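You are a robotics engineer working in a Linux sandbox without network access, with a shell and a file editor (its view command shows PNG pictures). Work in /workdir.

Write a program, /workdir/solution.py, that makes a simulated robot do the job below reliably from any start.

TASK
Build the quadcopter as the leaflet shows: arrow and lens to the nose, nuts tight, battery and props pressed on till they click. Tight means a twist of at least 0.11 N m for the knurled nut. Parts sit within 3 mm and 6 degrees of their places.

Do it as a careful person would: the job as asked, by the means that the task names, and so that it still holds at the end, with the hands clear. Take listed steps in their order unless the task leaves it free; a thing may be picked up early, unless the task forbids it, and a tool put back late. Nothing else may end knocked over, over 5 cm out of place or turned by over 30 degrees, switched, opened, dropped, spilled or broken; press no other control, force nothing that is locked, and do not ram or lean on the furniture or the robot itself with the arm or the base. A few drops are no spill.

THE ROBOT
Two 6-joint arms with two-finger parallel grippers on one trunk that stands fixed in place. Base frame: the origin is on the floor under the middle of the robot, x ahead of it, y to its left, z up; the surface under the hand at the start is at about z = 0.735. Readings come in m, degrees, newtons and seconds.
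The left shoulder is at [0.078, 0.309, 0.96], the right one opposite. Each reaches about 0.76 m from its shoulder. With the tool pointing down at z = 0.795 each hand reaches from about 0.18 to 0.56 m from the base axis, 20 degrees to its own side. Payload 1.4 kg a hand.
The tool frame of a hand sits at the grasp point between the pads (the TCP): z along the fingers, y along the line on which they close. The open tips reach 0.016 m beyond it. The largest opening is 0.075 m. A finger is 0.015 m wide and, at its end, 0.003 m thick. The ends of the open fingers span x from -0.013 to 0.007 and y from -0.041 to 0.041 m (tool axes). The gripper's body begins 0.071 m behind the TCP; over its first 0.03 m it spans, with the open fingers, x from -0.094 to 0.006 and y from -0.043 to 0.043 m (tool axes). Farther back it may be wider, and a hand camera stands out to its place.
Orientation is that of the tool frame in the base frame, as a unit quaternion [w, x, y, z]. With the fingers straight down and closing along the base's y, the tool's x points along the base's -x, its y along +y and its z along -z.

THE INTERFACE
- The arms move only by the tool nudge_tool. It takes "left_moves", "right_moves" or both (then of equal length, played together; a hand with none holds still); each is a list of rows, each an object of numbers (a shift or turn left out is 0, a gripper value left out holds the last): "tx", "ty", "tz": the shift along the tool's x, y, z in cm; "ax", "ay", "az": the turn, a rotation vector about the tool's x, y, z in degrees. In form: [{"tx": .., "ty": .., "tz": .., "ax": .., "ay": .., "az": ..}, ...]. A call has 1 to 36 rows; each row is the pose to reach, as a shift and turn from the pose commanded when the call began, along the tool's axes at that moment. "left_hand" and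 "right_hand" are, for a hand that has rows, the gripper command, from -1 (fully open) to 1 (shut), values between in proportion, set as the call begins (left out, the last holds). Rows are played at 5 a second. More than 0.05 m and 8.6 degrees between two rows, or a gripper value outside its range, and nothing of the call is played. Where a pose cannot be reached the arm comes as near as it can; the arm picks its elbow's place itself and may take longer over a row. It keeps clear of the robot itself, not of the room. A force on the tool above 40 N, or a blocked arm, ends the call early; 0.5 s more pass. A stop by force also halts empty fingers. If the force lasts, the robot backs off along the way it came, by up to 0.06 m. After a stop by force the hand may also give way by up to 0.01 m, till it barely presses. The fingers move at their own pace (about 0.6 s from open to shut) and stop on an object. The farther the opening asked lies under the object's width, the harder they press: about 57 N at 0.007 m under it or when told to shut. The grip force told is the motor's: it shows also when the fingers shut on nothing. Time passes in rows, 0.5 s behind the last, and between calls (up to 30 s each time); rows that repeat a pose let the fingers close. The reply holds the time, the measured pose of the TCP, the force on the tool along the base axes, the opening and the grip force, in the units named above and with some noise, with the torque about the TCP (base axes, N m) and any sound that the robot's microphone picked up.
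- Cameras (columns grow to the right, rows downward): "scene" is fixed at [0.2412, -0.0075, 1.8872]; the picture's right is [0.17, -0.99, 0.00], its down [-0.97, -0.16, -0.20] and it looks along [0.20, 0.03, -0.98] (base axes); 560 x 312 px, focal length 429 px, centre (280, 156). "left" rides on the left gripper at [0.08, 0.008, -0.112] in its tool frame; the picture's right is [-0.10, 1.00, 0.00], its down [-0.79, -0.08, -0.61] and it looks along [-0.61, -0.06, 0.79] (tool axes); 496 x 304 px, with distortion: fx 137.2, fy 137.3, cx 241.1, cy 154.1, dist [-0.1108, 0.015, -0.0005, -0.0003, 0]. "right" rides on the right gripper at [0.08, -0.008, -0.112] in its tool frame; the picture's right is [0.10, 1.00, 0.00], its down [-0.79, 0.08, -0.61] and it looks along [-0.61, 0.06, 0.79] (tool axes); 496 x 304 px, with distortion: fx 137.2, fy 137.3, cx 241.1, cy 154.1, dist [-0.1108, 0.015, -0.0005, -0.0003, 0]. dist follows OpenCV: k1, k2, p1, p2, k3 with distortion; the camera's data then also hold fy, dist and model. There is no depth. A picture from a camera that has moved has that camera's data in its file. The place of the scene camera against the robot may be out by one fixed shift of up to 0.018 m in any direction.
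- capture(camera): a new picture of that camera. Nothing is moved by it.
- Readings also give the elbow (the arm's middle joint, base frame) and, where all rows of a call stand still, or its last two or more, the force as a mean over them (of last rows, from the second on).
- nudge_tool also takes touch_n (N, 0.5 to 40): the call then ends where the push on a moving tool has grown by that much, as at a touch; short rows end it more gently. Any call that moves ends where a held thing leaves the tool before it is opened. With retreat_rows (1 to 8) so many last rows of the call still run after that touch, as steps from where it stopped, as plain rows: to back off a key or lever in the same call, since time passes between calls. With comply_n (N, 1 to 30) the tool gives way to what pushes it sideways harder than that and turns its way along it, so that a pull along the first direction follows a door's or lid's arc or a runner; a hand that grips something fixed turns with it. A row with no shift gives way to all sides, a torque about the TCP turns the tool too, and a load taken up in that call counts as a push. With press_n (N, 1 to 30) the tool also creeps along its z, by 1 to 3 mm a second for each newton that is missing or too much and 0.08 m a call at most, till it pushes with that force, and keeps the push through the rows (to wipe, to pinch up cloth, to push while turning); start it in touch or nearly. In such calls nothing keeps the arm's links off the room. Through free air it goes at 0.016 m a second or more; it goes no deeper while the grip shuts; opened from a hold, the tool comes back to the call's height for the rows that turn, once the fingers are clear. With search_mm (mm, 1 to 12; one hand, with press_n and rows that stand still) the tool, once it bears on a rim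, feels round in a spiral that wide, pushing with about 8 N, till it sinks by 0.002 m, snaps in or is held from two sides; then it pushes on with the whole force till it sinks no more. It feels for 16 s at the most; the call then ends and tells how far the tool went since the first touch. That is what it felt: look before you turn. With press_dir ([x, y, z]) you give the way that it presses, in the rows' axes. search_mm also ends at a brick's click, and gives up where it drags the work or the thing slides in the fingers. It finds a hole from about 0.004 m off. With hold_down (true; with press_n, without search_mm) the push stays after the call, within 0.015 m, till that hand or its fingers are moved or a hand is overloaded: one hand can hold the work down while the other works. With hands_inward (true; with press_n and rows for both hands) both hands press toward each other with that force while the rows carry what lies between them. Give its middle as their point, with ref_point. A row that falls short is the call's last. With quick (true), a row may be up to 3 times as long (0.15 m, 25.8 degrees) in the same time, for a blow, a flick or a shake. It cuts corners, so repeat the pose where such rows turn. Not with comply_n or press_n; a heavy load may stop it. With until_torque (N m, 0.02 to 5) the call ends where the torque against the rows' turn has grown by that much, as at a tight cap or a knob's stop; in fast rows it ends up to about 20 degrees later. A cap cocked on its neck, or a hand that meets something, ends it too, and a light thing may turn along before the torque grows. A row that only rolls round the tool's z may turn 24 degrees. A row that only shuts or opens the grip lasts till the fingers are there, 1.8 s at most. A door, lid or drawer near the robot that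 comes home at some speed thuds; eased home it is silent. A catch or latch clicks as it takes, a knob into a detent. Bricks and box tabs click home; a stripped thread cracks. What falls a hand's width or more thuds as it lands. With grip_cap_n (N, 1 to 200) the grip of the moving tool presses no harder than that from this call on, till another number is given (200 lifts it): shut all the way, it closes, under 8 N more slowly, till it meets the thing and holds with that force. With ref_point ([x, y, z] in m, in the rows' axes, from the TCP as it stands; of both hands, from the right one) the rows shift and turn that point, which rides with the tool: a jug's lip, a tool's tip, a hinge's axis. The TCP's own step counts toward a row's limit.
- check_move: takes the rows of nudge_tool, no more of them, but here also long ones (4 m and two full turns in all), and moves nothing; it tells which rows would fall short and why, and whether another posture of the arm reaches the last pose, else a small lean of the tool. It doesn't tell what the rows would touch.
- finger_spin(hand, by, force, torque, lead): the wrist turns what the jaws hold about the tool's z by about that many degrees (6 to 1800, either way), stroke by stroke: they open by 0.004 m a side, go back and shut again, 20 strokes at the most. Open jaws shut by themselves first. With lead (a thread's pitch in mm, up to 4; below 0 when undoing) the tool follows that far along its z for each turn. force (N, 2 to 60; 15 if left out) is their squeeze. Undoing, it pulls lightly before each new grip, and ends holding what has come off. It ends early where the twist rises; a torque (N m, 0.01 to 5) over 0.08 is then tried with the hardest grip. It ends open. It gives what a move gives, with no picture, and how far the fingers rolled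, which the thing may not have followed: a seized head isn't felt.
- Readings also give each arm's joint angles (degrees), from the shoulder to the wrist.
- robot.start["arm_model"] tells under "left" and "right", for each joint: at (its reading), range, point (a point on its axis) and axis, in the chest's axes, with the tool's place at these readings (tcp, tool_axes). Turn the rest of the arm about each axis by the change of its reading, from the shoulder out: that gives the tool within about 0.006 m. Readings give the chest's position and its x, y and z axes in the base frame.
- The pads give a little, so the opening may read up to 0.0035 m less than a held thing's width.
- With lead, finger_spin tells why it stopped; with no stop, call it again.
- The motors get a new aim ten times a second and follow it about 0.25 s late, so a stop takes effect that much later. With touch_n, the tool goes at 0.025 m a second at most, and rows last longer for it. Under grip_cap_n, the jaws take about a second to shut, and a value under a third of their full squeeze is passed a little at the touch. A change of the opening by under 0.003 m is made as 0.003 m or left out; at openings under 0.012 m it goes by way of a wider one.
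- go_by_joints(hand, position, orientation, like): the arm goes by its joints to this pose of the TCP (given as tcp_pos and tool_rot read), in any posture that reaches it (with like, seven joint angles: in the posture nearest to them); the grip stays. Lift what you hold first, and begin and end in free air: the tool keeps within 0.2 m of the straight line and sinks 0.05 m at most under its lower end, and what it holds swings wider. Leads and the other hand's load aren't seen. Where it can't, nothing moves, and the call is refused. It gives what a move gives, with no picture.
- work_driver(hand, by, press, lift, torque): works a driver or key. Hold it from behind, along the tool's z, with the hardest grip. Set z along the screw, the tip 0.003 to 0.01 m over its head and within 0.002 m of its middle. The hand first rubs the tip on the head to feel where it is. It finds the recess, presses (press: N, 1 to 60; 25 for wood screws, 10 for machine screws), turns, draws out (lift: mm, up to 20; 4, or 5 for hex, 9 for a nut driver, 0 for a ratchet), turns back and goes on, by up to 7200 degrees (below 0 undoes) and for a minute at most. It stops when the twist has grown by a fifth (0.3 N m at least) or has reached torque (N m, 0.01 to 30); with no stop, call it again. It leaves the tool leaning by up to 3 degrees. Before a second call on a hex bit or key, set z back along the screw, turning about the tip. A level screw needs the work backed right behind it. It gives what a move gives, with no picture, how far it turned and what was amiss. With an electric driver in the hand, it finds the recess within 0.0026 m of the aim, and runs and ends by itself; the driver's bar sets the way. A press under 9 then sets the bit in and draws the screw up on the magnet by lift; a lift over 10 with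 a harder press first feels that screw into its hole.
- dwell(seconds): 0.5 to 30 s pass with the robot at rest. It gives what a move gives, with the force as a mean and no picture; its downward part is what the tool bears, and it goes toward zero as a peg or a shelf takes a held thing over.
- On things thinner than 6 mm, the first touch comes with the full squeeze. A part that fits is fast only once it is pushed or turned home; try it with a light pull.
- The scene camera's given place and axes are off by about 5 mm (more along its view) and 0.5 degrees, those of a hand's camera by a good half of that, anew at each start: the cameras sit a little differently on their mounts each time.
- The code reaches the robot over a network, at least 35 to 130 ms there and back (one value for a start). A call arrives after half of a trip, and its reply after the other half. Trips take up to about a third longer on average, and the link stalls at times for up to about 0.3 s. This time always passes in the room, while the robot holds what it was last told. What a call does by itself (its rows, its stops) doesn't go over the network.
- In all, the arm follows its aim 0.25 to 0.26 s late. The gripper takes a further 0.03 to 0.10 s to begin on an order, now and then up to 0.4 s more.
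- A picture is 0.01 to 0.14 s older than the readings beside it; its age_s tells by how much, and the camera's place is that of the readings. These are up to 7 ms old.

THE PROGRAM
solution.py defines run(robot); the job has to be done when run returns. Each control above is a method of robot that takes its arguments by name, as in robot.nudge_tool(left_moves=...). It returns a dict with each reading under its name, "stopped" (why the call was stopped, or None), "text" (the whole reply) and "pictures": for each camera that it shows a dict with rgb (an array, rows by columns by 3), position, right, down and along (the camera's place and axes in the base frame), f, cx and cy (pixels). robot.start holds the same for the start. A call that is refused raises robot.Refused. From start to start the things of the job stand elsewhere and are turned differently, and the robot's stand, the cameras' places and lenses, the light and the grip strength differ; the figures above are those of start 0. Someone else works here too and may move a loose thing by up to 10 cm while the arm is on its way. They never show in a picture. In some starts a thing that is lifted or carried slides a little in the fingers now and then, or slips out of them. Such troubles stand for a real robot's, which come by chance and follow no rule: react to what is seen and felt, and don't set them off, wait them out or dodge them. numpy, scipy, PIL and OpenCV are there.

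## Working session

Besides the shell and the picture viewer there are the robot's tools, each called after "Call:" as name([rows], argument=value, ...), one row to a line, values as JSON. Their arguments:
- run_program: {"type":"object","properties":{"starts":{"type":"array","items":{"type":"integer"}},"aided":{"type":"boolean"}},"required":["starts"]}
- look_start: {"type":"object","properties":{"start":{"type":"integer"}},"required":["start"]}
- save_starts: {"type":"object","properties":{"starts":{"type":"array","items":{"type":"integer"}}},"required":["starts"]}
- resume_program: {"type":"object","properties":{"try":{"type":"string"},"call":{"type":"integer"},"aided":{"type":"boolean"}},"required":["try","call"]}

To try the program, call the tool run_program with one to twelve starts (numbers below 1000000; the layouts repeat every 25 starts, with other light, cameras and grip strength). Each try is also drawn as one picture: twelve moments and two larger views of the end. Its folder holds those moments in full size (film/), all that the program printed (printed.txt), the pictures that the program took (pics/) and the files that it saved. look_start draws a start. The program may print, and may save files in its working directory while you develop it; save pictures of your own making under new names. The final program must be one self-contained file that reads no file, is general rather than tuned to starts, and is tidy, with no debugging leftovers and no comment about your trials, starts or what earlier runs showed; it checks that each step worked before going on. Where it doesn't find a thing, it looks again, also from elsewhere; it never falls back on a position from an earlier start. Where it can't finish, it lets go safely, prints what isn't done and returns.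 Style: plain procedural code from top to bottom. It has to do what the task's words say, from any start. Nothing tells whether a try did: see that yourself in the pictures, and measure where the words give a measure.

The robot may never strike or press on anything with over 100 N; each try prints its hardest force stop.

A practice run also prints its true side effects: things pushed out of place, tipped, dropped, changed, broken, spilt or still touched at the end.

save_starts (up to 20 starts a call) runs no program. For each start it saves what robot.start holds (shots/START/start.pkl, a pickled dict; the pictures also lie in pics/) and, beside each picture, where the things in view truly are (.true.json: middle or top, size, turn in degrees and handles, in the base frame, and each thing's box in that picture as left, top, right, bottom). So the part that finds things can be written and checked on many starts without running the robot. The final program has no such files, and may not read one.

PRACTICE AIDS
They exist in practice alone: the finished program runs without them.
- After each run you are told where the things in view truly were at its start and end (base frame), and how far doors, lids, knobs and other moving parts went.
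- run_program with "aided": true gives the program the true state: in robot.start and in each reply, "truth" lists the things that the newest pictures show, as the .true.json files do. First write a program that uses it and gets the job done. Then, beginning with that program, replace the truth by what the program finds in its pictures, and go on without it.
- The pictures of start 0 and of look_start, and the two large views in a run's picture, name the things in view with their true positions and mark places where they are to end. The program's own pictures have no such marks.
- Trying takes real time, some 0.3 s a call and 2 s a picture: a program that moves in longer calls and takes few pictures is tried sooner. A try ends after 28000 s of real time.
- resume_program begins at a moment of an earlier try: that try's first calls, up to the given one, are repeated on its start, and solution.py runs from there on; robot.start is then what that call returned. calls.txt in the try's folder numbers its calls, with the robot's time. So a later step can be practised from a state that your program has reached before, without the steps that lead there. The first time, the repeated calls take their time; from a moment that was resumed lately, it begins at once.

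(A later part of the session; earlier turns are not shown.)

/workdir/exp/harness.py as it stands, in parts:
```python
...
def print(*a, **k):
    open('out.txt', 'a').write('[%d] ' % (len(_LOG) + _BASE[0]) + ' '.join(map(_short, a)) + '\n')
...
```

```bash
cd /workdir; python3 odd.py "" 025_start123 025_start124 025_start129 025_start132 025_start145 | cut -c1-1500
```

```text
== 025_start123
   arm 1@43: |autopilot r~2 w41 t45/45 |l~2 w28 t35/35 ?65(.05 -.33 ) |l~2 w16 t30/30 |r w16 t50/50 D1
   arm 2@109: |l~2 w16 t0/0 |l w16 t50/50 D1 S163(.32 (1.8 -1.7 .54 -.73 -.62 1.1)) |l w16 t51/50 ?165(.89 .15 .15 .61 3.1 .67) |r w28 t50/50 D1
   arm 4@229: |l~2 w16 t15/15 |r w16 t25/25 T@253[the held thing left the tool] LOST@254 |r w16 t20/20 D1
   clamp@282: |r w13 t30/30 ?284(.73 .27 .28 1.1 5.2 1.1) D2
   driver@307: |l~2 w44 t25/30 |r w44 t35/35 D3
   camera@354: |l~2502 w31 t50/50 |l~2502 w31 t50/50 |l~2502 w31 t50/50 |l~2502 w31 t50/50 |l~2502 w31 t50/50 |l~2502 w31 t50/50 |l~2502 w31 t50/50 |l~2502 w31 t50/50 |l~2502 w31 t50/50 |l~2502 w31 t50/50 |l~2502 w31 t50/50 |l~2502 w31 t50/50
   end@482: Not done: camera, autopilot, deck, nut 1, nut 2, nut 3, nut 4, battery, green prop 1, green prop 2, orange prop 1, orang
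== 025_start124
   arm 1@43: |l~2 w16 t10/10 |r w16 t35/35 D3
   clamp@219: |r w46 t20/20 ?223(.62 .27 .26 .52 4.1 .97) D3
   camera@276: |l~2 w20 t10/10 |r w20 t10/10 D1
   autopilot@318: |l~2 w41 t20/20 |r w41 t20/20 D1
   nut 1@388: |r w16 t25/25 L.48 |r w16 t25/25 D3 R(220 10.0 z4.0)) R(220 10.0 z6.4)) R(220 10.0 z.72))
   nut 3@534: |r w16 t10/10 D14 D6 |r~2 w16 t10/10 |r w16 t15/15 D3 R(225 5.0 z2.9))
   battery@749: |r w32 t20/20 D1 T@775[heard: snap] P16
   green prop 1@780: |r~2 w14 t2/0 |l w14 t25/25 D2 D2 P16 P24 T@846[heard: snap] P31
   orange prop 1@877: |r w14 t15/15 D2 D2 D2 D2 D2 D2 D2 D2 D2 D1 P16 P24 T@1101[the arm was blocked; the com] P31 T@1103[the arm was blocked; the com] P38 T@1105[the arm was blocked; the com] P44 S1110(.63 (2.6 6.3 8.1 .66 -1.2 1.6)) |r w14 t26/25 ?1112(.27 .07 -.01 117 13.6 117) |r~2 w14 t21/50 |l~2 w14 t42/50 ?1174(.08 -.12 -.21 157 13.9 162)
   end@1261: Not done: green prop 2, orange prop 1, orange prop 2.
== 025_start129
   arm 1@41: |deck r~2 w28 t35/35 |deck r~2 w28 t35/35 ?49(.02 -.10 .13 179 40 179) |deck r~2 w28 t55/55 |nut 1 r~2 w16 t20/20 |nut 3 l~2 w16 t15/15 |l~2 w28 t25/25 |l w16 t50/50 D1 S136(.62 (.90 2.1 .29 .12 -.43 -.89))
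   arm 2@137: |l~2 w16 t0/0 |r w16 t50/50 D1 S178(.31 (.37 -1.1 .48 -.04 .18 -.27)) |r w16 t50/50 ?180(.54 .22 .31 1.5 21 12.9) |r w16 t50/50 ?190(.73 .21 .24 .77 17.0 10.4) D1
   arm 3@218: |l w16 t25/25 slid@283 D15
   arm 4@300: |l~2 w16 t5/5 |r w16 t35/35 D4
   camera@411: |l~2 w31 t45/45 |l w20 t30/30 D5
   nut 3@700: |l w16 t45/45 L.49 |l w16 t45/45 D3 R(90 50 z4.4)) R(90 50 z3.9))
   battery@871: |r w32 t45/45 slid@887 D1 P16 P24 T@900[the arm was blocked; the com] P31 T@902[heard: snap] T@902[the arm was blocked; the com] P38
   green prop 1@908: |r~2 w14 t1/0 |l w14 t45/45 D2 T@955[heard: snap] P16
   orange prop 1@964: |r~3 w14 t19/53 |r~3 w14 t23/53 ?983(.80 .17 .17 88 .73 .92) |r~2 w14 t32/55 ?985(.93 .21 .22 90 .27 1.9) |r w14 t45/46 D2 P16 T@1023[heard: snap] P24
   green prop 2@1032: |r~2 w14 t41/36 |r w14 t15/15 D2 D2 T@1086[heard: snap] P16 S1090(.47 (-1.2 1.1 .32 .05 .44 -.11))
   orange prop 2@1095: |r~2 w14 t44/45 |l w14 t10/11 D2 D2 D2 D2 P16 P24 P31 P38 T@1191[the arm was blocked; the com] P44 S1196(.08 (-4.3 .90 1.5 .16 .22 -.18)) |l w14 t4/6 ?1198(.08 -.14 -.04 126 26 168) |l w14 t10/11 D2 D2 D2 D2 D2 P16 P24 P31 P38 T@1293[the arm was blocked; the com] P44 S1298(.18 (-3.5 2.1 2.5 .30 .66 -.03)) |l w14 t4/6 ?1300(.17 -.11 .24 32 5.4 47)
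   end@1401: Not done: orange prop 2.
== 025_start132
   arm 1@43: |driver r~2 w44 t5/5 |autopilot l~2 w41 t30/30 |r w16 t45/45 D1
   arm 2@101: |l~2 w16 t5/5 |r w16 t20/20 D3
   arm 4@186: |l~2 w16 t0/0 |r w16 t10/10 D1
   nut 2@439: |r w16 t20/20 L.42 |r w16 t20/20 D1 R(220 10.0 z1.7))
   nut 3@495: |r~3 w16 t4/4 |l~2 w16 t45/32 |r~3 w16 t4/4 ?519(.42 .27 .48 90 11.2 93) |l~2 w16 t45/32 ?535(.25 1.1 1.1 .01 1.2 77) |r w16 t10/10 ?543(.00 -.17 ) |r w16 t10/10 D1 R(230 .00 z11.8)) R(230 .00 z1.2))
   nut 4@609: |r w16 t0/0 D6 R(225 5.0 z2.2))
   battery@682: |r w32 t10/10 D1 T@703[heard: snap] P16
   green prop 1@708: |r w14 t35/35 D2 P16 P24 T@733[heard: snap] T@733[the arm was blocked; the com] P31 T@794[the held thing left the tool]
   orange prop 1@867: |r~3 w20 t11/9 ?869(.84 .24 .28 90 .49 3.0) ?881(.92 .24 .24 89 .12 .25) |r~2 w14 t29/46 ?883(.93 .24 .24 90 .30 .72) |r w14 t20/20 D2 P16 P24 T@917[heard: snap] P31
   green prop 2@1035: |r~2 w14 t28/46 LOST@1046 T@1047[the held thing left the tool] |r~2 w14 t40/24 |r~2 w14 t28/48 |r~2 w14 t28/49 ?1079(.50 .73 .73 1.0 .61 1.8) |r w14 t5/5 D2 D2 D2 D2 D2 D2 D2 P16 T@1223[heard: snap] P24
   orange prop 2@1304: |r~3 w14 t53/52 ?1306(.32 .10 .21 90 8.6 21) |r~3 w20 t11/9 ?1325(.77 .27 .27 91 .30 .50) |l~2 w14 t42/36 |r w14 t0/0 D1 P16 T@1369[heard: snap] P24 S1373(.81 (.94 -.19 -2.7 -.91 -.68 .24))
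   end@1496: The quadcopter is built.
== 025_start145
   arm 1@43: |battery r~2 w32 t50/50 |l~2 w28 t40/40 |l w16 t50/50 ?77(.75 .11 .12 1.8 2.7 1.7) D3 S111(.09 (.20 -.60 .33 .22 -.27 .21)) |r w28 t55/55 ?115(.10 -.18 -.03 2.4 97 62) |l w16 t44/50 ?163(.44 .16 .09 23 100 66) D6 D4 S250(.18 (1.3 -2.6 .61 -.41 -.32 .79)) |r w28 t55/55 ?254(.13 .02 .06 92 41 95) NOPLAN@258 |r~3 w28 t40/40 ?268(.19 .36 .46 3.1 174 138) |r~2 w28 t45/30 ?278(.22 .28 .40 .94 105 65) |r~2 w28 t40
   end@362: Not done: arm 1, arm 2, arm 3, arm 4, clamp, driver, camera, autopilot, deck, nut 1, nut 2, nut 3, nut 4, battery, green
```

```bash
cd /workdir; grep -E "stroke|resists|TEXT" runs/025_start119/out.txt | awk -F'[][]' '$2>=541 && $2<=575' | cut -c1-110 | tail -11; echo; grep -E "stroke|resists|TEXT" runs/025_start142/out.txt | awk -F'[][]' '$2>=700 && $2<=775' | cut -c1-110 | sed -n '14,40p'; echo; python3 - <<'E'
import re,glob
for f in sorted(glob.glob('/workdir/runs/025_*/out.txt')):
    out=[];last=None;t=0
    for l in open(f):
        if 'stroke' in l:
            w=l.split();t=float(w[2])+float(w[3])
        if 'resists?' in l: out.append('%.0f(%s)'%(t,l.split()[2]))
        if 'MARK nut' in l or 'MARK battery' in l: out.append('|%.0f|'%t);t=0
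    print(f[-11:-8],' '.join(out)[:420])
E
```

```text
[552] stroke 1102 221 (1.0 -2.3 1.2) (0.20 0.30 0.10) 15.1 17.2 0.40
[554] stroke 1323 220 (0.65 -2.2 1.1) (1.8 1.0 -0.37) 15.4 12.7 0.60
[556] stroke 1543 220 (0.81 -1.3 0.55) (1.3 1.1 0.12) 15.4 11.4 0.68
[558] stroke 1763 220 (-0.09 -1.8 1.7) (1.2 0.70 0.12) 15.4 57 0.73
[560] stroke 1984 220 (0.05 -0.96 0.56) (2.9 0.81 0.65) 15.4 57 0.56
[562] stroke 2204 221 (0.54 -1.0 0.15) (2.5 1.5 0.04) 14.6 58 0.48
[564] stroke 2424 220 (-0.03 -1.5 0.55) (3.4 1.0 0.26) 14.6 57 0.57
[566] stroke 2645 220 (0.08 -1.4 0.65) (2.9 1.1 -0.15) 15.4 57 0.52
[568] stroke 2865 220 (-0.27 -1.0 0.44) (0.90 0.10 -0.08) 15.7 57 0.45
[570] stroke 3085 220 (-0.23 -1.4 1.3) (3.1 2.6 -0.45) 14.6 57 0.62
[572] stroke 3306 220 (-0.10 -1.9 0.95) (2.4 0.70 -0.86) 15.4 57 0.69

[729] stroke 1304 100 (-0.06 0.53 0.86) (-1.4 0.79 0.78) 15.2 15.1 -0.53
[731] stroke 1404 100 (-0.05 0.52 1.7) (-3.4 1.8 0.16) 15.2 14.5 -0.43
[733] stroke 1505 101 (0.81 0.26 1.5) (-2.5 0.39 -0.13) 15.2 17.1 -0.29
[735] stroke 1605 100 (-0.20 -0.36 0.26) (-2.6 1.5 0.67) 15.6 24 -0.49
[737] stroke 1705 100 (-0.14 0.04 1.6) (-1.9 1.8 0.58) 15.6 52 -0.66
[739] stroke 1806 100 (-0.49 0.28 0.66) (-2.3 0.99 -0.03) 15.6 52 -0.26
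[741] stroke 1906 100 (-0.40 0.30 0.75) (-4.0 1.8 -0.05) 15.4 52 -0.68
[743] stroke 2006 100 (-0.01 0.23 0.85) (-2.2 0.99 0.27) 14.5 52 -0.66
[745] stroke 2106 100 (-0.56 0.52 1.4) (-2.6 0.39 0.37) 15.4 52 -0.61
[747] stroke 2207 100 (0.49 -0.39 1.3) (-2.9 0.78 0.76) 15.6 52 -0.46
[749] stroke 2307 100 (0.24 0.48 1.6) (-1.9 2.5 1.3) 15.6 52 -0.67
[751] stroke 2407 100 (-1.0 0.10 0.06) (-2.5 0.19 0.27) 15.6 52 -0.57
[753] stroke 2507 100 (-0.15 -0.04 0.03) (-3.8 1.1 -0.75) 15.6 52 -0.67
[755] stroke 2607 100 (0.07 0.12 0.84) (-1.8 0.99 1.1) 15.0 52 -0.84
[757] stroke 2708 100 (0.63 -0.08 0.44) (-1.7 0.99 0.88) 14.7 52 -0.97
[759] stroke 2807 100 (0.57 0.13 0.33) (-3.4 1.2 1.4) 15.4 52 -0.80
[761] stroke 2908 100 (-0.81 -0.33 -0.05) (-3.6 1.8 -0.15) 15.8 52 -0.69
[763] stroke 3008 100 (-0.50 -0.26 -0.26) (-1.7 0.79 0.58) 15.4 52 -1.1
[765] stroke 3107 100 (-0.78 -0.12 0.26) (-2.4 1.7 0.97) 14.7 52 -0.90
[767] stroke 3207 100 (0.24 0.48 0.03) (-3.4 1.5 0.86) 15.0 52 -0.56
[769] stroke 3308 100 (-0.20 -0.24 -0.25) (-2.0 0.79 -0.63) 15.4 52 -0.83
[771] stroke 3407 100 (-0.18 -0.13 0.14) (-2.6 1.1 1.1) 15.8 52 -0.96

118 |0| 2138(1.2) 2140(1.2) |2140| 2234(0.78) 2235(1.3) |2235| 2157(1.6) 2164(1.9) |2164| 2215(2.1) 2218(0.18) 2224(1.8) |2224|
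119 |0| 2185(1.8) 2187(1.6) |2187| 2164(0.78) 2172(1.3) |2172| |3526| 2169(1.4) 2181(1.5) |2181|
122 |0| 2163(0.95) 2176(0.91) 2181(1.8) |2181| 2155(1.3) 2160(2.0) |2160| 2131(1.2) 2136(0.20) 2142(2.1) |2142| 2171(1.6) 2189(2.0) |2189|
123 
124 |0| 2157(1.3) 2160(0.53) 2165(1.9) |2165| 2221(1.3) 2221(1.2) |2221| 2147(1.4) 2149(1.7) |2149| 2215(0.54) 2231(1.8) |2231|
125 |0| 2150(0.83) 2153(0.89) 2165(1.3) |2165| 2138(1.5) 2140(1.2) |2140| 2130(1.1) 2132(1.5) |2132| 2140(0.83) 2153(1.8) |2153|
128 |0| 2230(1.5) 2231(1.3) |2231| 2156(1.3) 2157(1.2) |2157| 2175(1.4) 2186(1.5) |2186| 2158(0.71) 2158(1.2) |2158|
129 |0| 2337(1.3) 2337(0.93) 2337(2.0) |2337| 2197(0.70) 2209(0.89) 2213(1.4) |2213| 2142(1.2) 2143(1.1) |2143| 2123(1.4) 2124(1.1) 2127(2.2) |2127|
131 |0| 2149(0.61) 2152(1.00) 2164(1.4) |2164| 2155(1.1) 2156(1.3) |2156| 2167(0.91) 2170(1.6) |2170| 2236(0.98) 2252(1.3) |2252|
132 |0| 2161(1.6) 2171(1.9) |2171| 2138(0.00) 2144(1.7) |2144| 2205(1.6) 2215(1.5) |2215| 2324(1.8) 2328(2.2) |2328|
142 |0| 2217(0.92) 2227(1.3) |2227| 2175(1.4) 2178(1.3) |2178| 2080(0.68) 2084(1.2) |2084| |3507|
145 
```

```bash
cd /workdir; sed -n 1,22p src/j_find.py; sed -n 27,73p src/k_spot.py; python3 - <<'E'
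import re,glob
for f in sorted(glob.glob('/workdir/runs/02[45]_*/out.txt')):
    out=[];innut=False;last=None
    for l in open(f):
        if 'MARK' in l: innut='MARK nut' in l
        if innut and re.search(r'\]    down',l): last=l.split()[4]
        if innut and 'round' in l and last: out.append(last);last=None
    print(f[-11:-8],' '.join(out),end=' | ')
E
python3 brief.py 025_start119 472 517 | cut -c1-150
```

```text
# ---------------------------------------------------------------- finding parts

# For each colour: its hue, the hue's leeway (degrees) and the least strength that counts.
TINTS = {'purple': (-104, 30, .3), 'red': (-40, 22, .55), 'blue': (-174, 25, .33), 'teal': (134, 24, .28),
         'green': (87, 28, .33), 'yellow': (31, 15, .7), 'brass': (31, 15, .55), 'orange': (0, 17, .8),
         'cork': (8, 18, .4)}
UPRIGHT, SIDES, OVERTURNED = np.eye(3), [turn(0, 90), turn(0, -90)], turn(0, 180)
# For each kind: its telling colour, how far that lies from its origin, the turn that leaves it the same, its ways to lie.
LOOKS = {
    'battery': ('teal', 20, 180, [UPRIGHT, SIDES[0]]),
    'driver': ('blue', 20, 90, [UPRIGHT, OVERTURNED]),
    'autopilot': ('red', 20, 360, [UPRIGHT, OVERTURNED]),
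    'camera': ('yellow', 15, 360, [UPRIGHT, OVERTURNED, turn(1, 90)] + SIDES),
    'deck': ('purple', 55, 360, [UPRIGHT, OVERTURNED] + SIDES),
    'arm': ('purple', 15, 360, [UPRIGHT] + SIDES),
    'green prop': ('green', 50, 360, [UPRIGHT, SIDES[0], turn(1, 13) @ OVERTURNED]),
    'orange prop': ('orange', 50, 360, [UPRIGHT, SIDES[0], turn(1, 13) @ OVERTURNED]),
    'nut': ('brass', 12, 180, [UPRIGHT, SIDES[0]]),
    'clamp': ('silver', 120, 90, [UPRIGHT])}
ANCHOR = {kind: np.array([ARM_LENGTH * MM * (kind == 'arm'), 0, 0.01]) for kind in KIT}


def best_views(views, point, count):
    """The views that show the ground round a point best."""
    worth = [ground_picture(view, point, 0.003, (16, 16), [])[1].mean() for view in views]
    return [views[i] for i in np.argsort(worth)[::-1][:count] if worth[i] > 0.25 * max(worth) > 0]


def refined(name, T, views, H):
    """The pose near T at which the part rests on the heights H and suits the views, and how well its edges do."""
    kind = THINGS[name]['kind']
    for spread in (spreads((2.5, 2.5, 1), (3, 3, 4)), spreads((1, 1, .5), (1.5, 1.5, 2))):
        if kind != 'clamp' or np.linalg.norm((T[:3, 3] - STAND)[:2]) > 0.012:
            T = rested(kind, T, H)
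        L = lever(carry(T, SHAPES[kind]['middle'][None])[0], T[:3, 3])
        P, merit = L @ np.diag(spread ** 2) @ L.T, 0
        for view in views:
            scene = {**{key: value for key, value in view['scene'].items() if key not in THINGS},
                     **dict(enumerate(standing_about(name))), name: (SHAPES[kind], T)}
            S = np.diag(np.r_[spreads(.6, .5), .2] ** 2)
            S[:6, :6] += P
            fit = fit_outlines(view, scene, [name], S, ARMS[view['hand']]['errors'][SWELL])
            if fit and fit[2][0] > 6:
                T = nudged(T, P @ np.linalg.solve(S, fit[0])[:6])
                P = P - P @ np.linalg.solve(np.eye(7) + fit[1] @ S, fit[1])[:6, :6] @ P
                merit += fit[2][0] * (fit[3][0] - 0.4) - fit[4] / 2
    return T, merit


def hole_shows(view, T):
    """By what share the middle of an upright nut's top is darker than the face round it."""
    spots = np.mgrid[-1:2, -1:2].reshape(2, -1).T[:, None] + np.r_[[(0, 0)], ring(0, 0, 4.8, 12)]
    level = sample(view['image'], project(view, carry(T, np.insert(spots, 2, 12, -1) * MM)))[..., :2].mean(-1)
    return np.clip(1 - level[:, 0] / (level[:, 1:].min(1) + 0.01), 0.1, 0.3).max()


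def likeness(name, T, views):
    """How well the views show the part at T: the score, and its share of a perfect one."""
    shape = SHAPES[THINGS[name]['kind']]
    middle, cell = carry(T, shape['middle'][None])[0], 0.0012
    size, score, whole = fft.next_fast_len(int(2.6 * shape['radius'] / cell) + 16), 0, 3
    for view in views:
        scores, (perfect,) = match(shape, [T], [view], middle, cell, size + size % 2, standing_about(name))
        own = best_shifts(scores, cell, 0.0018)[0][0]
        score += own * (0.5 + 3.3 * hole_shows(view, T) if THINGS[name]['kind'] == 'nut' and lean(T) < 30 else 1)
        whole += perfect
    return score, score / whole


108  | 109  | 110 4.6 4.4 4.5 4.2 | 111 3.4 4.2 2.9 4.2 | 112 3.4 4.2 4.0 3.6 | 113 4.2 3.4 4.1 2.8 | 114 4.5 4.0 3.5 3.9 | 115 4.9 3.9 4.6 4.1 | 116 4.5 4.0 4.2 4.2 | 117  | 120  | 121 4.2 6.4 4.3 4.4 | 118 3.1 2.9 4.6 2.4 | 119 3.8 3.8 -0.94 3.4 | 122 4.8 2.4 4.5 4.5 | 123  | 124 3.6 3.8 4.0 4.0 | 125 4.2 3.8 4.0 4.2 | 128 4.5 4.9 3.7 4.8 | 129 3.9 4.0 3.7 4.2 | 131 3.8 3.8 3.8 4.5 | 132 4.1 3.7 5.1 3.4 | 142 3.7 3.9 5.0 -0.48 | 145  | [472] MARK nut 3 t=1215 real=3349
[472] PLAN nut 3 left False 3 5.3 16.5 15.2 15.5
[477] there? 18.3 .55 .32 ((.58 .25 (9.0 111)))
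[477] PLAN nut 3 right (-29 -29) 1 1.8 16.5 10.0 9.9
[482] there? 28 .12 .42 ((.57 90 (9.4 110)))
[486] PLAN nut 3 left False 3 5.1 16.5 15.3 15.5
[491] there? 18.4 .55 .46 ((.43 .12 (8.9 103)))
[494] down (.25 1.6 -.46 .22 .15 .04) (-.63 1.2 1.6) (71 62 66 44 101 -109)
[498] nut 3 has slid in the fingers
[498] lifted (6.3 .92 1.3) 14.8 (3.2 2.2)
[503] there? 24 .80 .57 ((.57 90 (.82 6.9)))
[503] PLAN nut 3 left False 2 3.1 16.5 35 55
[505] there? 19.3 .73 .55 ((.56 90 (1.7 8.2)))
[508] down (-2.3 -.13 -1.3 .01 .57 .30) (.21 .90 -.40) (-.77 39 124 20.0 54 80)
[512] lifted (17.5 .90 3.2) 14.6 (1.1 1.1)
[517] there? 26 .95 .90 ((.91 .41 (1.5 58)))
[517] PLAN nut 3 right (-29 -29) 1 1.3 16.5 20 19.9
```

```bash
cd /workdir && ls && wc -l src/*.py && ls runs | tail -15
```

```text
D21.pkl
MS.pkl
__pycache__
ba.py
ba28.pkl
ba28.py
baf.py
base.py
brief.py
calib.py
ck
dev.py
dim.json
dim_new.json
dims.py
dry.py
ed.py
ex1.py
ex2.py
ex3.py
exp
final.py
final_solution.py
found0.pkl
found1.pkl
found10.pkl
found11.pkl
found12.pkl
found13.pkl
found14.pkl
found15.pkl
found16.pkl
found17.pkl
found2.pkl
found20.pkl
found21.pkl
found3.pkl
found4.pkl
found5.pkl
found6.pkl
found7.pkl
found8.pkl
found9.pkl
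gridloc.py
ideal.py
kin.py
leads.pkl
look.py
miss.py
mk.sh
mon.sh
nutviews.pkl
o0.txt
o1.txt
odd.py
ov.py
pics
plot.py
poses28.pkl
runs
shots
solution.py
src
src_021
src_024
src_025
start0
survey28.pkl
t.py
t2.py
t3.py
td.py
tp.py
tr.py
trace.pkl
ts.py
up.py
v
yaws.py
    75 src/a_math.py
    95 src/b_solid.py
   102 src/c_parts.py
   110 src/d_cam.py
    73 src/e_arm.py
   186 src/f_belief.py
   184 src/g_see.py
   131 src/h_room.py
   190 src/i_move.py
   177 src/j_find.py
   162 src/k_spot.py
   271 src/l_plan.py
   326 src/m_skill.py
   227 src/n_fix.py
   149 src/o_job.py
  2458 total
024_start117
024_start120
024_start121
025_start118
025_start119
025_start122
025_start123
025_start124
025_start125
025_start128
025_start129
025_start131
025_start132
025_start142
025_start145
```

```bash
cd /workdir && cat src/o_job.py src/n_fix.py
```

```text
# ---------------------------------------------------------------- the job

def is_seated(name, view):
    """Whether the view shows the part in its seat."""
    share = view['fits'].get(name, (0, 0, 0))[1]
    miss = twist_between(goal_of(name), THINGS[name]['T'])
    dbg('seated?', view['fits'].get(name, (0,))[0], share, miss * TW)
    miss[5] *= SEATS[THINGS[name]['kind']][1] > 15
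    return share > 0.45 and np.linalg.norm(miss[:3]) < 0.0026 and np.linalg.norm(miss[3:]) < np.radians(5)


def note_fitted(name, fast=True):
    """Takes a part to be in its seat from now on."""
    thing = THINGS[name]
    carrier = carrier_of(thing['kind'], thing['seat'])
    A = thing_slopes(name) - lever(THINGS[carrier]['T'][:3, 3], thing['T'][:3, 3]) @ thing_slopes(carrier)
    learn(A[:5], twist_between(thing['T'], goal_of(name))[:5], spreads((.4, .4, .3), .5)[:5])
    thing.update(placed=True, fast=fast)


def fasten(name):
    """Brings a held part into its seat and makes it fast there; if that works, it is noted as fitted."""
    thing, clicks = THINGS[name], WORLD['clicks']
    kind, hand = thing['kind'], thing['hand']
    if insert(name):
        slide_down(name, 0 if kind in CLIPPED or kind == 'nut' else 4)
        if is_held(name) and not is_in_line(name):
            return
        if is_held(name) and kind in CLIPPED and WORLD['clicks'] == clicks:
            press(name, (16, 24, 31, 38, 44))
        elif is_held(name) and kind != 'nut' and height_over(name, goal_of(name)) > 0.002:
            press(name, (6,))
    elif thing['hand'] or gap_between(thing['T'], goal_of(name, SEATS[kind][2]))[0] > 12:
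        return
    if not is_held(name):
        put(name, goal_of(name, 2), spreads((1, 1, 2), (2, 2, 6)))
    thing['hold'] = hand, inverse(place_of(name)) @ tool_pose(hand)
    let_go(name, hand)
    jostle(0.4, 0.5)
    if kind == 'nut':
        tight = screw_down(name)
        if thing['known']:
            note_fitted(name, tight)
    elif is_seated(name, look(hand)) and kind not in CLIPPED or kind in CLIPPED and WORLD['clicks'] > clicks:
        note_fitted(name)


def fit(name, aside=False):
    """Takes a part and fits it to a seat, or only sets it aside; tells whether that has been done."""
    thing, anew, looked_again = THINGS[name], False, False
    for attempt in range(12):
        if not thing['known'] and not find_again(name):
            break
        move = plan(name, aside or anew and bool(thing['hand']))
        for skew in (25, -25, 38, -38):
            if move is None and not thing['hand']:
                move = plan(name, True, skew)
        if move is None:
            dbg('NOPLAN', name, thing['hand'])
            if thing['hand']:
                put_down_anywhere(name)
            elif looked_again:
                break
            else:
                thing['known'], looked_again = False, True
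            continue
        dbg('PLAN', name, move['hand'], move['seat'] is not None and move['seat'][:2, 3] / MM, move['steps'] + move['skew'] * 100, move['cost'], move['width'] / MM,
              180 - lean(place_of(name) @ move['grasp']), 180 - lean(move['to'] @ move['grasp']))
        anew, thing['seat'] = False, move['seat']
        if not thing['hand'] and not take(name, move):
            continue
        if move['seat'] is None:
            set_down(name, move['to'])
            if aside and not thing['hand'] and name not in in_the_way():
                return True
        else:
            fasten(name)
            if thing['placed']:
                return True
            anew = True
            thing.setdefault('failed', []).append((move['grasp'], move['width']))
    if thing['hand']:
        put_down_anywhere(name)
    return False


def put_down_anywhere(name):
    """Sets a held part down on free ground in whatever attitude lets it fall and topple least."""
    thing, maps, rng = THINGS[name], terrain(), np.random.default_rng(0)
    hand, spots = thing['hand'], free_ground(maps)
    spots = spots[rng.integers(len(spots), size=3000)]
    tools = pose(spots, pointing(hand, spots, *rng.uniform((-20, -100, -60), (55, 100, 60), (3000, 3)).T))
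    points = carry(tools @ thing['T'], SKIN[thing['kind']][::3])
    tools = shifted(tools, -points[..., 2].min(1, keepdims=True) * UP)
    fall = (-headroom(maps, tools, thing['width'] + 0.005)).clip(0)
    parts = shifted(tools, fall[:, None] * UP) @ thing['T']
    costs = fall / 0.003 + lean(parts) / 30 + reach_costs(hand, tools, 0.02) + 10 * np.linalg.norm(spots, axis=1)
    costs[(height_at(maps[8], points) != 0).any(1) | (height_at(FROM_SITE, points) < 16).any(1)] += 100
    set_down(name, parts[costs.argmin()])


def in_the_way():
    """The loose parts that lie where the motor arms come to be."""
    return [name for name, thing in THINGS.items() if thing['known'] and not thing['placed']
            and height_at(FROM_SITE, carry(thing['T'], SKIN[thing['kind']])).min() < 14]


STEPS = ['arm'] * 4 + ['clamp', 'driver', 'camera', 'autopilot', 'deck'] + ['nut'] * 4 + ['battery'] + [
    'green prop', 'orange prop'] * 2


def build():
    """Goes through the leaflet's steps in their order, as long as each one works."""
    for kind in STEPS[sum(thing['placed'] for thing in THINGS.values()) - 1:]:
        name = min((name for name, thing in THINGS.items() if thing['kind'] == kind and not thing['placed']),
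                   key=lambda name: name not in in_the_way())
        mark(name)
        for other in in_the_way() if kind == 'arm' else []:
            if other != name:
                fit(other, aside=True)
        if not fit(name):
            return
        if 'prop' in kind:
            square_up(name, 0.0015)
    mark('check')
    for name in [other for other, thing in THINGS.items() if 'prop' in thing['kind'] and other != name]:
        square_up(name, 0.002)


def run(robot):
    if not resumed(robot):
        begin_belief(robot.start)
        begin_arms(robot)
        if not find_board():
            print('Not done: the project board was not found, so nothing was built.')
            return
        find_parts(survey())
        dbg('missing', [name for name, thing in THINGS.items() if not thing['known']])
        for name, thing in THINGS.items():
            if not thing['known']:
                find_again(name)
    build()
    mark('end')
    for hand in SIDE:
        travel(hand, PARKED)
    undone = [name for name, thing in THINGS.items() if name != 'frame' and not thing.get('fast')]
    print('Not done: ' + ', '.join(undone) + '.' if undone else 'The quadcopter is built.')


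def press(name, forces):
    """Pushes a held part straight down and eases off again, harder each time, till it clicks.

    The shoulder cannot keep up the harder pushes, so their peak is brief.
    """
    hand, clicks = THINGS[name]['hand'], WORLD['clicks']
    arm = ARMS[hand]
    for force in forces:
        between = (readings_for(hand, goal_of(name) @ inverse(THINGS[name]['T'])) + arm['q']) / 2 + SLACK
        lead = pushing(slopes_at(hand, carry(tool_pose(hand), PAD[None])[0]))
        steady = min(force, 9.5 / lead[1])
        pushes = np.r_[np.linspace(0, steady, 5)[1:], force, force, np.linspace(steady, 0, 4)]
        play(hand, between + np.outer(pushes, lead), quick=True)
        miss = twist_between(goal_of(name), place_of(name))
        dbg('  pressed', force, steady, miss * TW, felt_force(hand), arm['opening'] / MM)
        if WORLD['clicks'] > clicks or np.hypot(*miss[:2]) > 0.008 or not is_held(name):
            break
    play(hand, [arm['q'] + SLACK] * 2)


# ---------------------------------------------------------------- screwing a nut down

NUT_WIDTH, NUT_GAP, NUT_TRAVEL = 0.0165, 0.024, 2000
WRIST_DELAY = np.array([0, 0, 0, .44, .44, .44])


def arc_poses(name, arc, angles):
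    """Tool poses on an arc round a nut's stud."""
    return pose(goal_of(name)[:3, 3], turn(2, angles)) @ arc['grasp']


def arc_angle(arc):
    return heading((tool_pose(arc['hand']) @ inverse(arc['grasp']))[:3, 0])


def arc_miss(name, arc):
    """How far the tool is off its arc: toward the stud, sideways and upward."""
    return (inverse(pose(goal_of(name)[:3, 3], turn(2, arc_angle(arc)))) @ tool_pose(arc['hand']) - arc['grasp'])[:3, 3]


def best_arc(name):
    """A hand, its grasp on a nut, and the angles between which it best swings round the stud clockwise."""
    maps, angles, options = terrain([name]), np.arange(180, -181, -5.0), []
    for tilt in range(0, 61, 5):
        R = turn(1, -tilt) @ DOWN
        grasp = pose(-R @ PAD, R)
        grasp = shifted(grasp, (0.0035 - carry(grasp, TIP_CORNERS)[:, 2].min()) * UP)
        tools = arc_poses(name, {'grasp': grasp}, angles)
        free = headroom(maps, tools, NUT_WIDTH, 1) > -0.001
        for hand in SIDE:
            q = readings_for(hand, tools)
            for elbow, cost in ((58, 0), (48, 3), (38, 8)):
                good = np.r_[False, free & (spare(q) > 5) & (q[:, 2] > elbow), False]
                for first, end in np.nonzero(np.diff(good))[0].reshape(-1, 2):
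                    if end - first > 5:
                        options.append((450 / (end - first - 1) + 0.5 * tilt + cost,
                                        {'hand': hand, 'grasp': grasp, 'start': angles[first], 'end': angles[end - 1]}))
    return min(options, key=lambda option: option[0], default=(0, None))[1]


def swing(name, arc, to, opening, sweep=0.016, **options):
    """Sets the jaws and swings along the arc to an angle, bearing down a little if they grip; gives the degrees turned.

    The wrist answers later than the shoulder, so it is told earlier, and moves the fingertips by at most the sweep a row.
    """
    hand, before, grips = arc['hand'], arc_angle(arc), opening < NUT_WIDTH
    angles = np.linspace(before, to, 2 + int(abs(to - before) / 4))
    q = np.array([readings_for(hand, T) for T in shifted(arc_poses(name, arc, angles), (not grips) * MM * UP)])
    sweeps = [np.linalg.norm(joint_slopes(hand, a)[:3, 3:] @ (b - a)[3:]) for a, b in zip(q, q[1:])]
    along = np.r_[0, np.cumsum(np.maximum(sweeps, abs(np.diff(angles)) * MM))]
    rows = np.arange(3 + int(along[-1] / sweep))
    speeds = np.r_[0, np.minimum(rows + 1, rows[::-1] + 1).clip(0, 3), 0]
    path = np.array([np.interp(np.cumsum(speeds) / speeds.sum(), along / along[-1], joint) for joint in q.T]).T
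    commands = np.array(commands_along(hand, path)[0])
    commands[1:-1] += WRIST_DELAY * np.gradient(path, axis=0)[1:-1]
    for i, newtons in enumerate(grips * 0.6 * speeds):
        point = carry(tool_at(hand, path[i]), PAD[None])[0]
        commands[i] += newtons * pushing(joint_slopes(hand, path[i], point))
    commands[0] = ARMS[hand]['command']
    play(hand, commands, quick=True, **{hand + '_hand': grip_value(opening)}, **options)
    return before - arc_angle(arc)


def reach_round(name, arc):
    """Puts open jaws round a nut on its stud, at the start of an arc; tells whether they are there."""
    hand, shift = arc['hand'], np.zeros(3)
    for _ in range(4):
        if not travel(hand, above(hand, arc_poses(name, arc, arc['start']), 0.03), **{hand + '_hand': grip_value(NUT_GAP)}):
            continue
        look(hand)
        aim = arc_poses(name, arc, arc['start'])
        descend(hand, shifted(aim, shift), 0.029, 0.001)
        miss = aim[:3, 3] - tool_pose(hand)[:3, 3]
        dbg('round', hand, arc['start'] - arc['end'], 180 - lean(aim), -miss / MM, WORLD['views'][-1]['fits']['board'], ARMS[hand]['q'])
        if abs(miss[2]) < 0.004 and np.hypot(*miss[:2]) < 0.005:
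            return True
        shift = shift + 0.6 * miss.clip(-0.004, 0.004) * [1, 1, 0]
        follow(hand, rising(hand, ARMS[hand]['q'], 0.03 + miss[2], 8))
    return False


def resists(name, arc):
    """Whether a gripped nut holds the wrist back when it is turned on a little."""
    hand = arc['hand']
    swing(name, arc, arc_angle(arc) - 8, 0, 0.004)
    lag = np.linalg.norm((abs(ARMS[hand]['command'] - ARMS[hand]['q']) - ARMS[hand]['friction'])[4:].clip(0))
    dbg('  resists?', lag, ARMS[hand]['command'] - ARMS[hand]['q'], WORLD['reading'][hand + '_ft_torque'], felt_force(hand))
    play(hand, [(ARMS[hand]['command'] + ARMS[hand]['q'] + SLACK) / 2] + [ARMS[hand]['q'] + SLACK] * 2)
    return lag > 1.1


def turn_nut(name, arc):
    """Spins a nut down with a light grip and the last turn with a hard one; stops when it is tight or not met."""
    thing, hand, stops = THINGS[name], arc['hand'], 0
    for _ in range(90):
        if thing['turned'] < NUT_TRAVEL - 300:
            turned = swing(name, arc, arc['end'], NUT_WIDTH - 0.003)
        else:
            turned = swing(name, arc, arc['end'], 0, 0.011, until_torque=0.15)
        stopped = 'torque' in WORLD['stopped']
        report(name, arc, turned)
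        if WORLD['reading'][hand + '_grip_force'] < 4 or ARMS[hand]['opening'] < 0.011:
            return False
        thing['turned'] += turned
        if stopped or arc_angle(arc) > arc['end'] + 10:
            stops = stops + 1 if turned < 30 else 1
            if resists(name, arc) and stops > 1 or stopped and stops > 3:
                return True
            set_jaws(hand, NUT_GAP)
        else:
            stops = 0
        if thing['turned'] > NUT_TRAVEL + 1500:
            return False
        near_start = arc_angle(arc) > arc['start'] - 25
        swing(name, arc, (arc['start'] + arc['end']) / 2 if near_start else arc['start'], NUT_GAP)
        miss = arc_miss(name, arc)
        dbg('  back', miss / MM)
        if not -0.003 < miss[2] < 0.005 or np.hypot(*miss[:2]) > 0.006:
            return False
    return False


def screw_down(name):
    """Screws down a nut that has been set on its stud; tells whether it is tight. One that is not there counts as lost."""
    thing, arc, tight, missed = THINGS[name], best_arc(name), False, 0
    thing['turned'] = 0
    for _ in range(6 if arc else 0):
        hand, before = arc['hand'], thing['turned']
        if reach_round(name, arc):
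            tight = turn_nut(name, arc)
            missed += thing['turned'] == before
            set_jaws(hand, NUT_GAP)
            follow(hand, rising(hand, ARMS[hand]['q'], 0.035, 8))
        jostle(0.7, 1.5)
        put(name, goal_of(name, np.clip(4.5 - thing['turned'] / 450, 0, 4.5)), spreads((1, 1, 1.5), .3))
        view = look(hand)
        is_seated(name, view)
        thing['known'] = missed < 2 or view['fits'][name][1] > 0.4 or thing['turned'] > 360
        if tight or not thing['known'] or thing['turned'] > NUT_TRAVEL + 1500:
            break
    return tight


# ---------------------------------------------------------------- setting the motor arms square

# The frame can turn by so many degrees to either side in its jig.
JIG_PLAY = 2.3


def off_square(name):
    """The level way round the frame at a fitted prop, and how far along it the prop's place on the frame lies."""
    frame, now = THINGS['frame']['T'], goal_of(name)[:3, 3]
    way = unit(np.cross(UP, now - frame[:3, 3]))
    return way, ((frame @ THINGS[name]['seat'])[:3, 3] - now) @ way


def shove(hand, step, force):
    """Moves gripping jaws by a level step with that much force to spare, bearing down a little, and eases off."""
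    arm, tool = ARMS[hand], tool_pose(hand)
    command = commands_along(hand, [readings_for(hand, shifted(tool, step))])[0][0]
    command = command + pushing(slopes_at(hand, carry(tool, PAD[None])[0]), force * unit(step) - 1.5 * UP)
    play(hand, list(np.linspace(arm['command'], command, 4)[1:]) + [command])
    play(hand, [(arm['command'] + arm['q'] + SLACK) / 2] + [arm['q'] + SLACK] * 2)


def swing_motor_arm(name, hand):
    """Shoves a gripped, fitted prop toward its place on the frame, harder each time that nothing gives.

    The frame turns along till it meets its jig; only then does the motor arm swing.
    """
    force = 0.5
    jostle(0.3, 0.5)
    look(hand)
    for _ in range(20):
        (way, miss), before, turned = off_square(name), goal_of(name), heading(THINGS['frame']['T'][:3, 0])
        dbg('  square', name, miss / MM, 'frame', turned, 'force', force, tool_pose(hand)[:3, 3] / MM)
        if abs(miss) < 0.001 or force > 7 or ARMS[hand]['opening'] < 0.01:
            break
        shove(hand, way * np.clip(miss, -0.003, 0.003), force)
        free = turned * np.sign(miss) < JIG_PLAY - 0.6
        jostle(0.2, 0.8 if free else 0.2)
        loosen_motor_arm(name, 0.4 if free else 0.9)
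        look(hand)
        force += 0.7 * (gap_between(before, goal_of(name))[0] < 0.6)


def square_up(name, leeway):
    """Motor arms have play on their studs: measures the one under a fitted prop, and swings it if it is off by more."""
    thing, (hand, grasp) = THINGS[name], THINGS[name]['hold']
    for attempt in range(4):
        jostle(0.4, 0.8)
        loosen_motor_arm(name, 1)
        look_round(thing['T'][:3, 3] / 2, hand)
        maps = terrain([name])
        opening = thing['width'] + widest_gap(maps, thing['T'] @ grasp, thing['width'])
        room = headroom(maps, thing['T'] @ grasp, opening, 1, 4)
        dbg('SQUARE', name, off_square(name)[1] / MM, 'frame', heading(THINGS['frame']['T'][:3, 0]), 'room', room / MM)
        if abs(off_square(name)[1]) < leeway or attempt == 3 or room < -0.004:
            break
        if travel(hand, above(hand, thing['T'] @ grasp, 0.03), **{hand + '_hand': grip_value(opening)}):
            look(hand)
            if reach_down(hand, thing['T'] @ grasp, 0.027) and grip(hand, thing['width']):
                swing_motor_arm(name, hand)
            open_and_rise(hand, opening, 0.04)
    thing['fast'] = abs(off_square(name)[1]) < 0.003
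```

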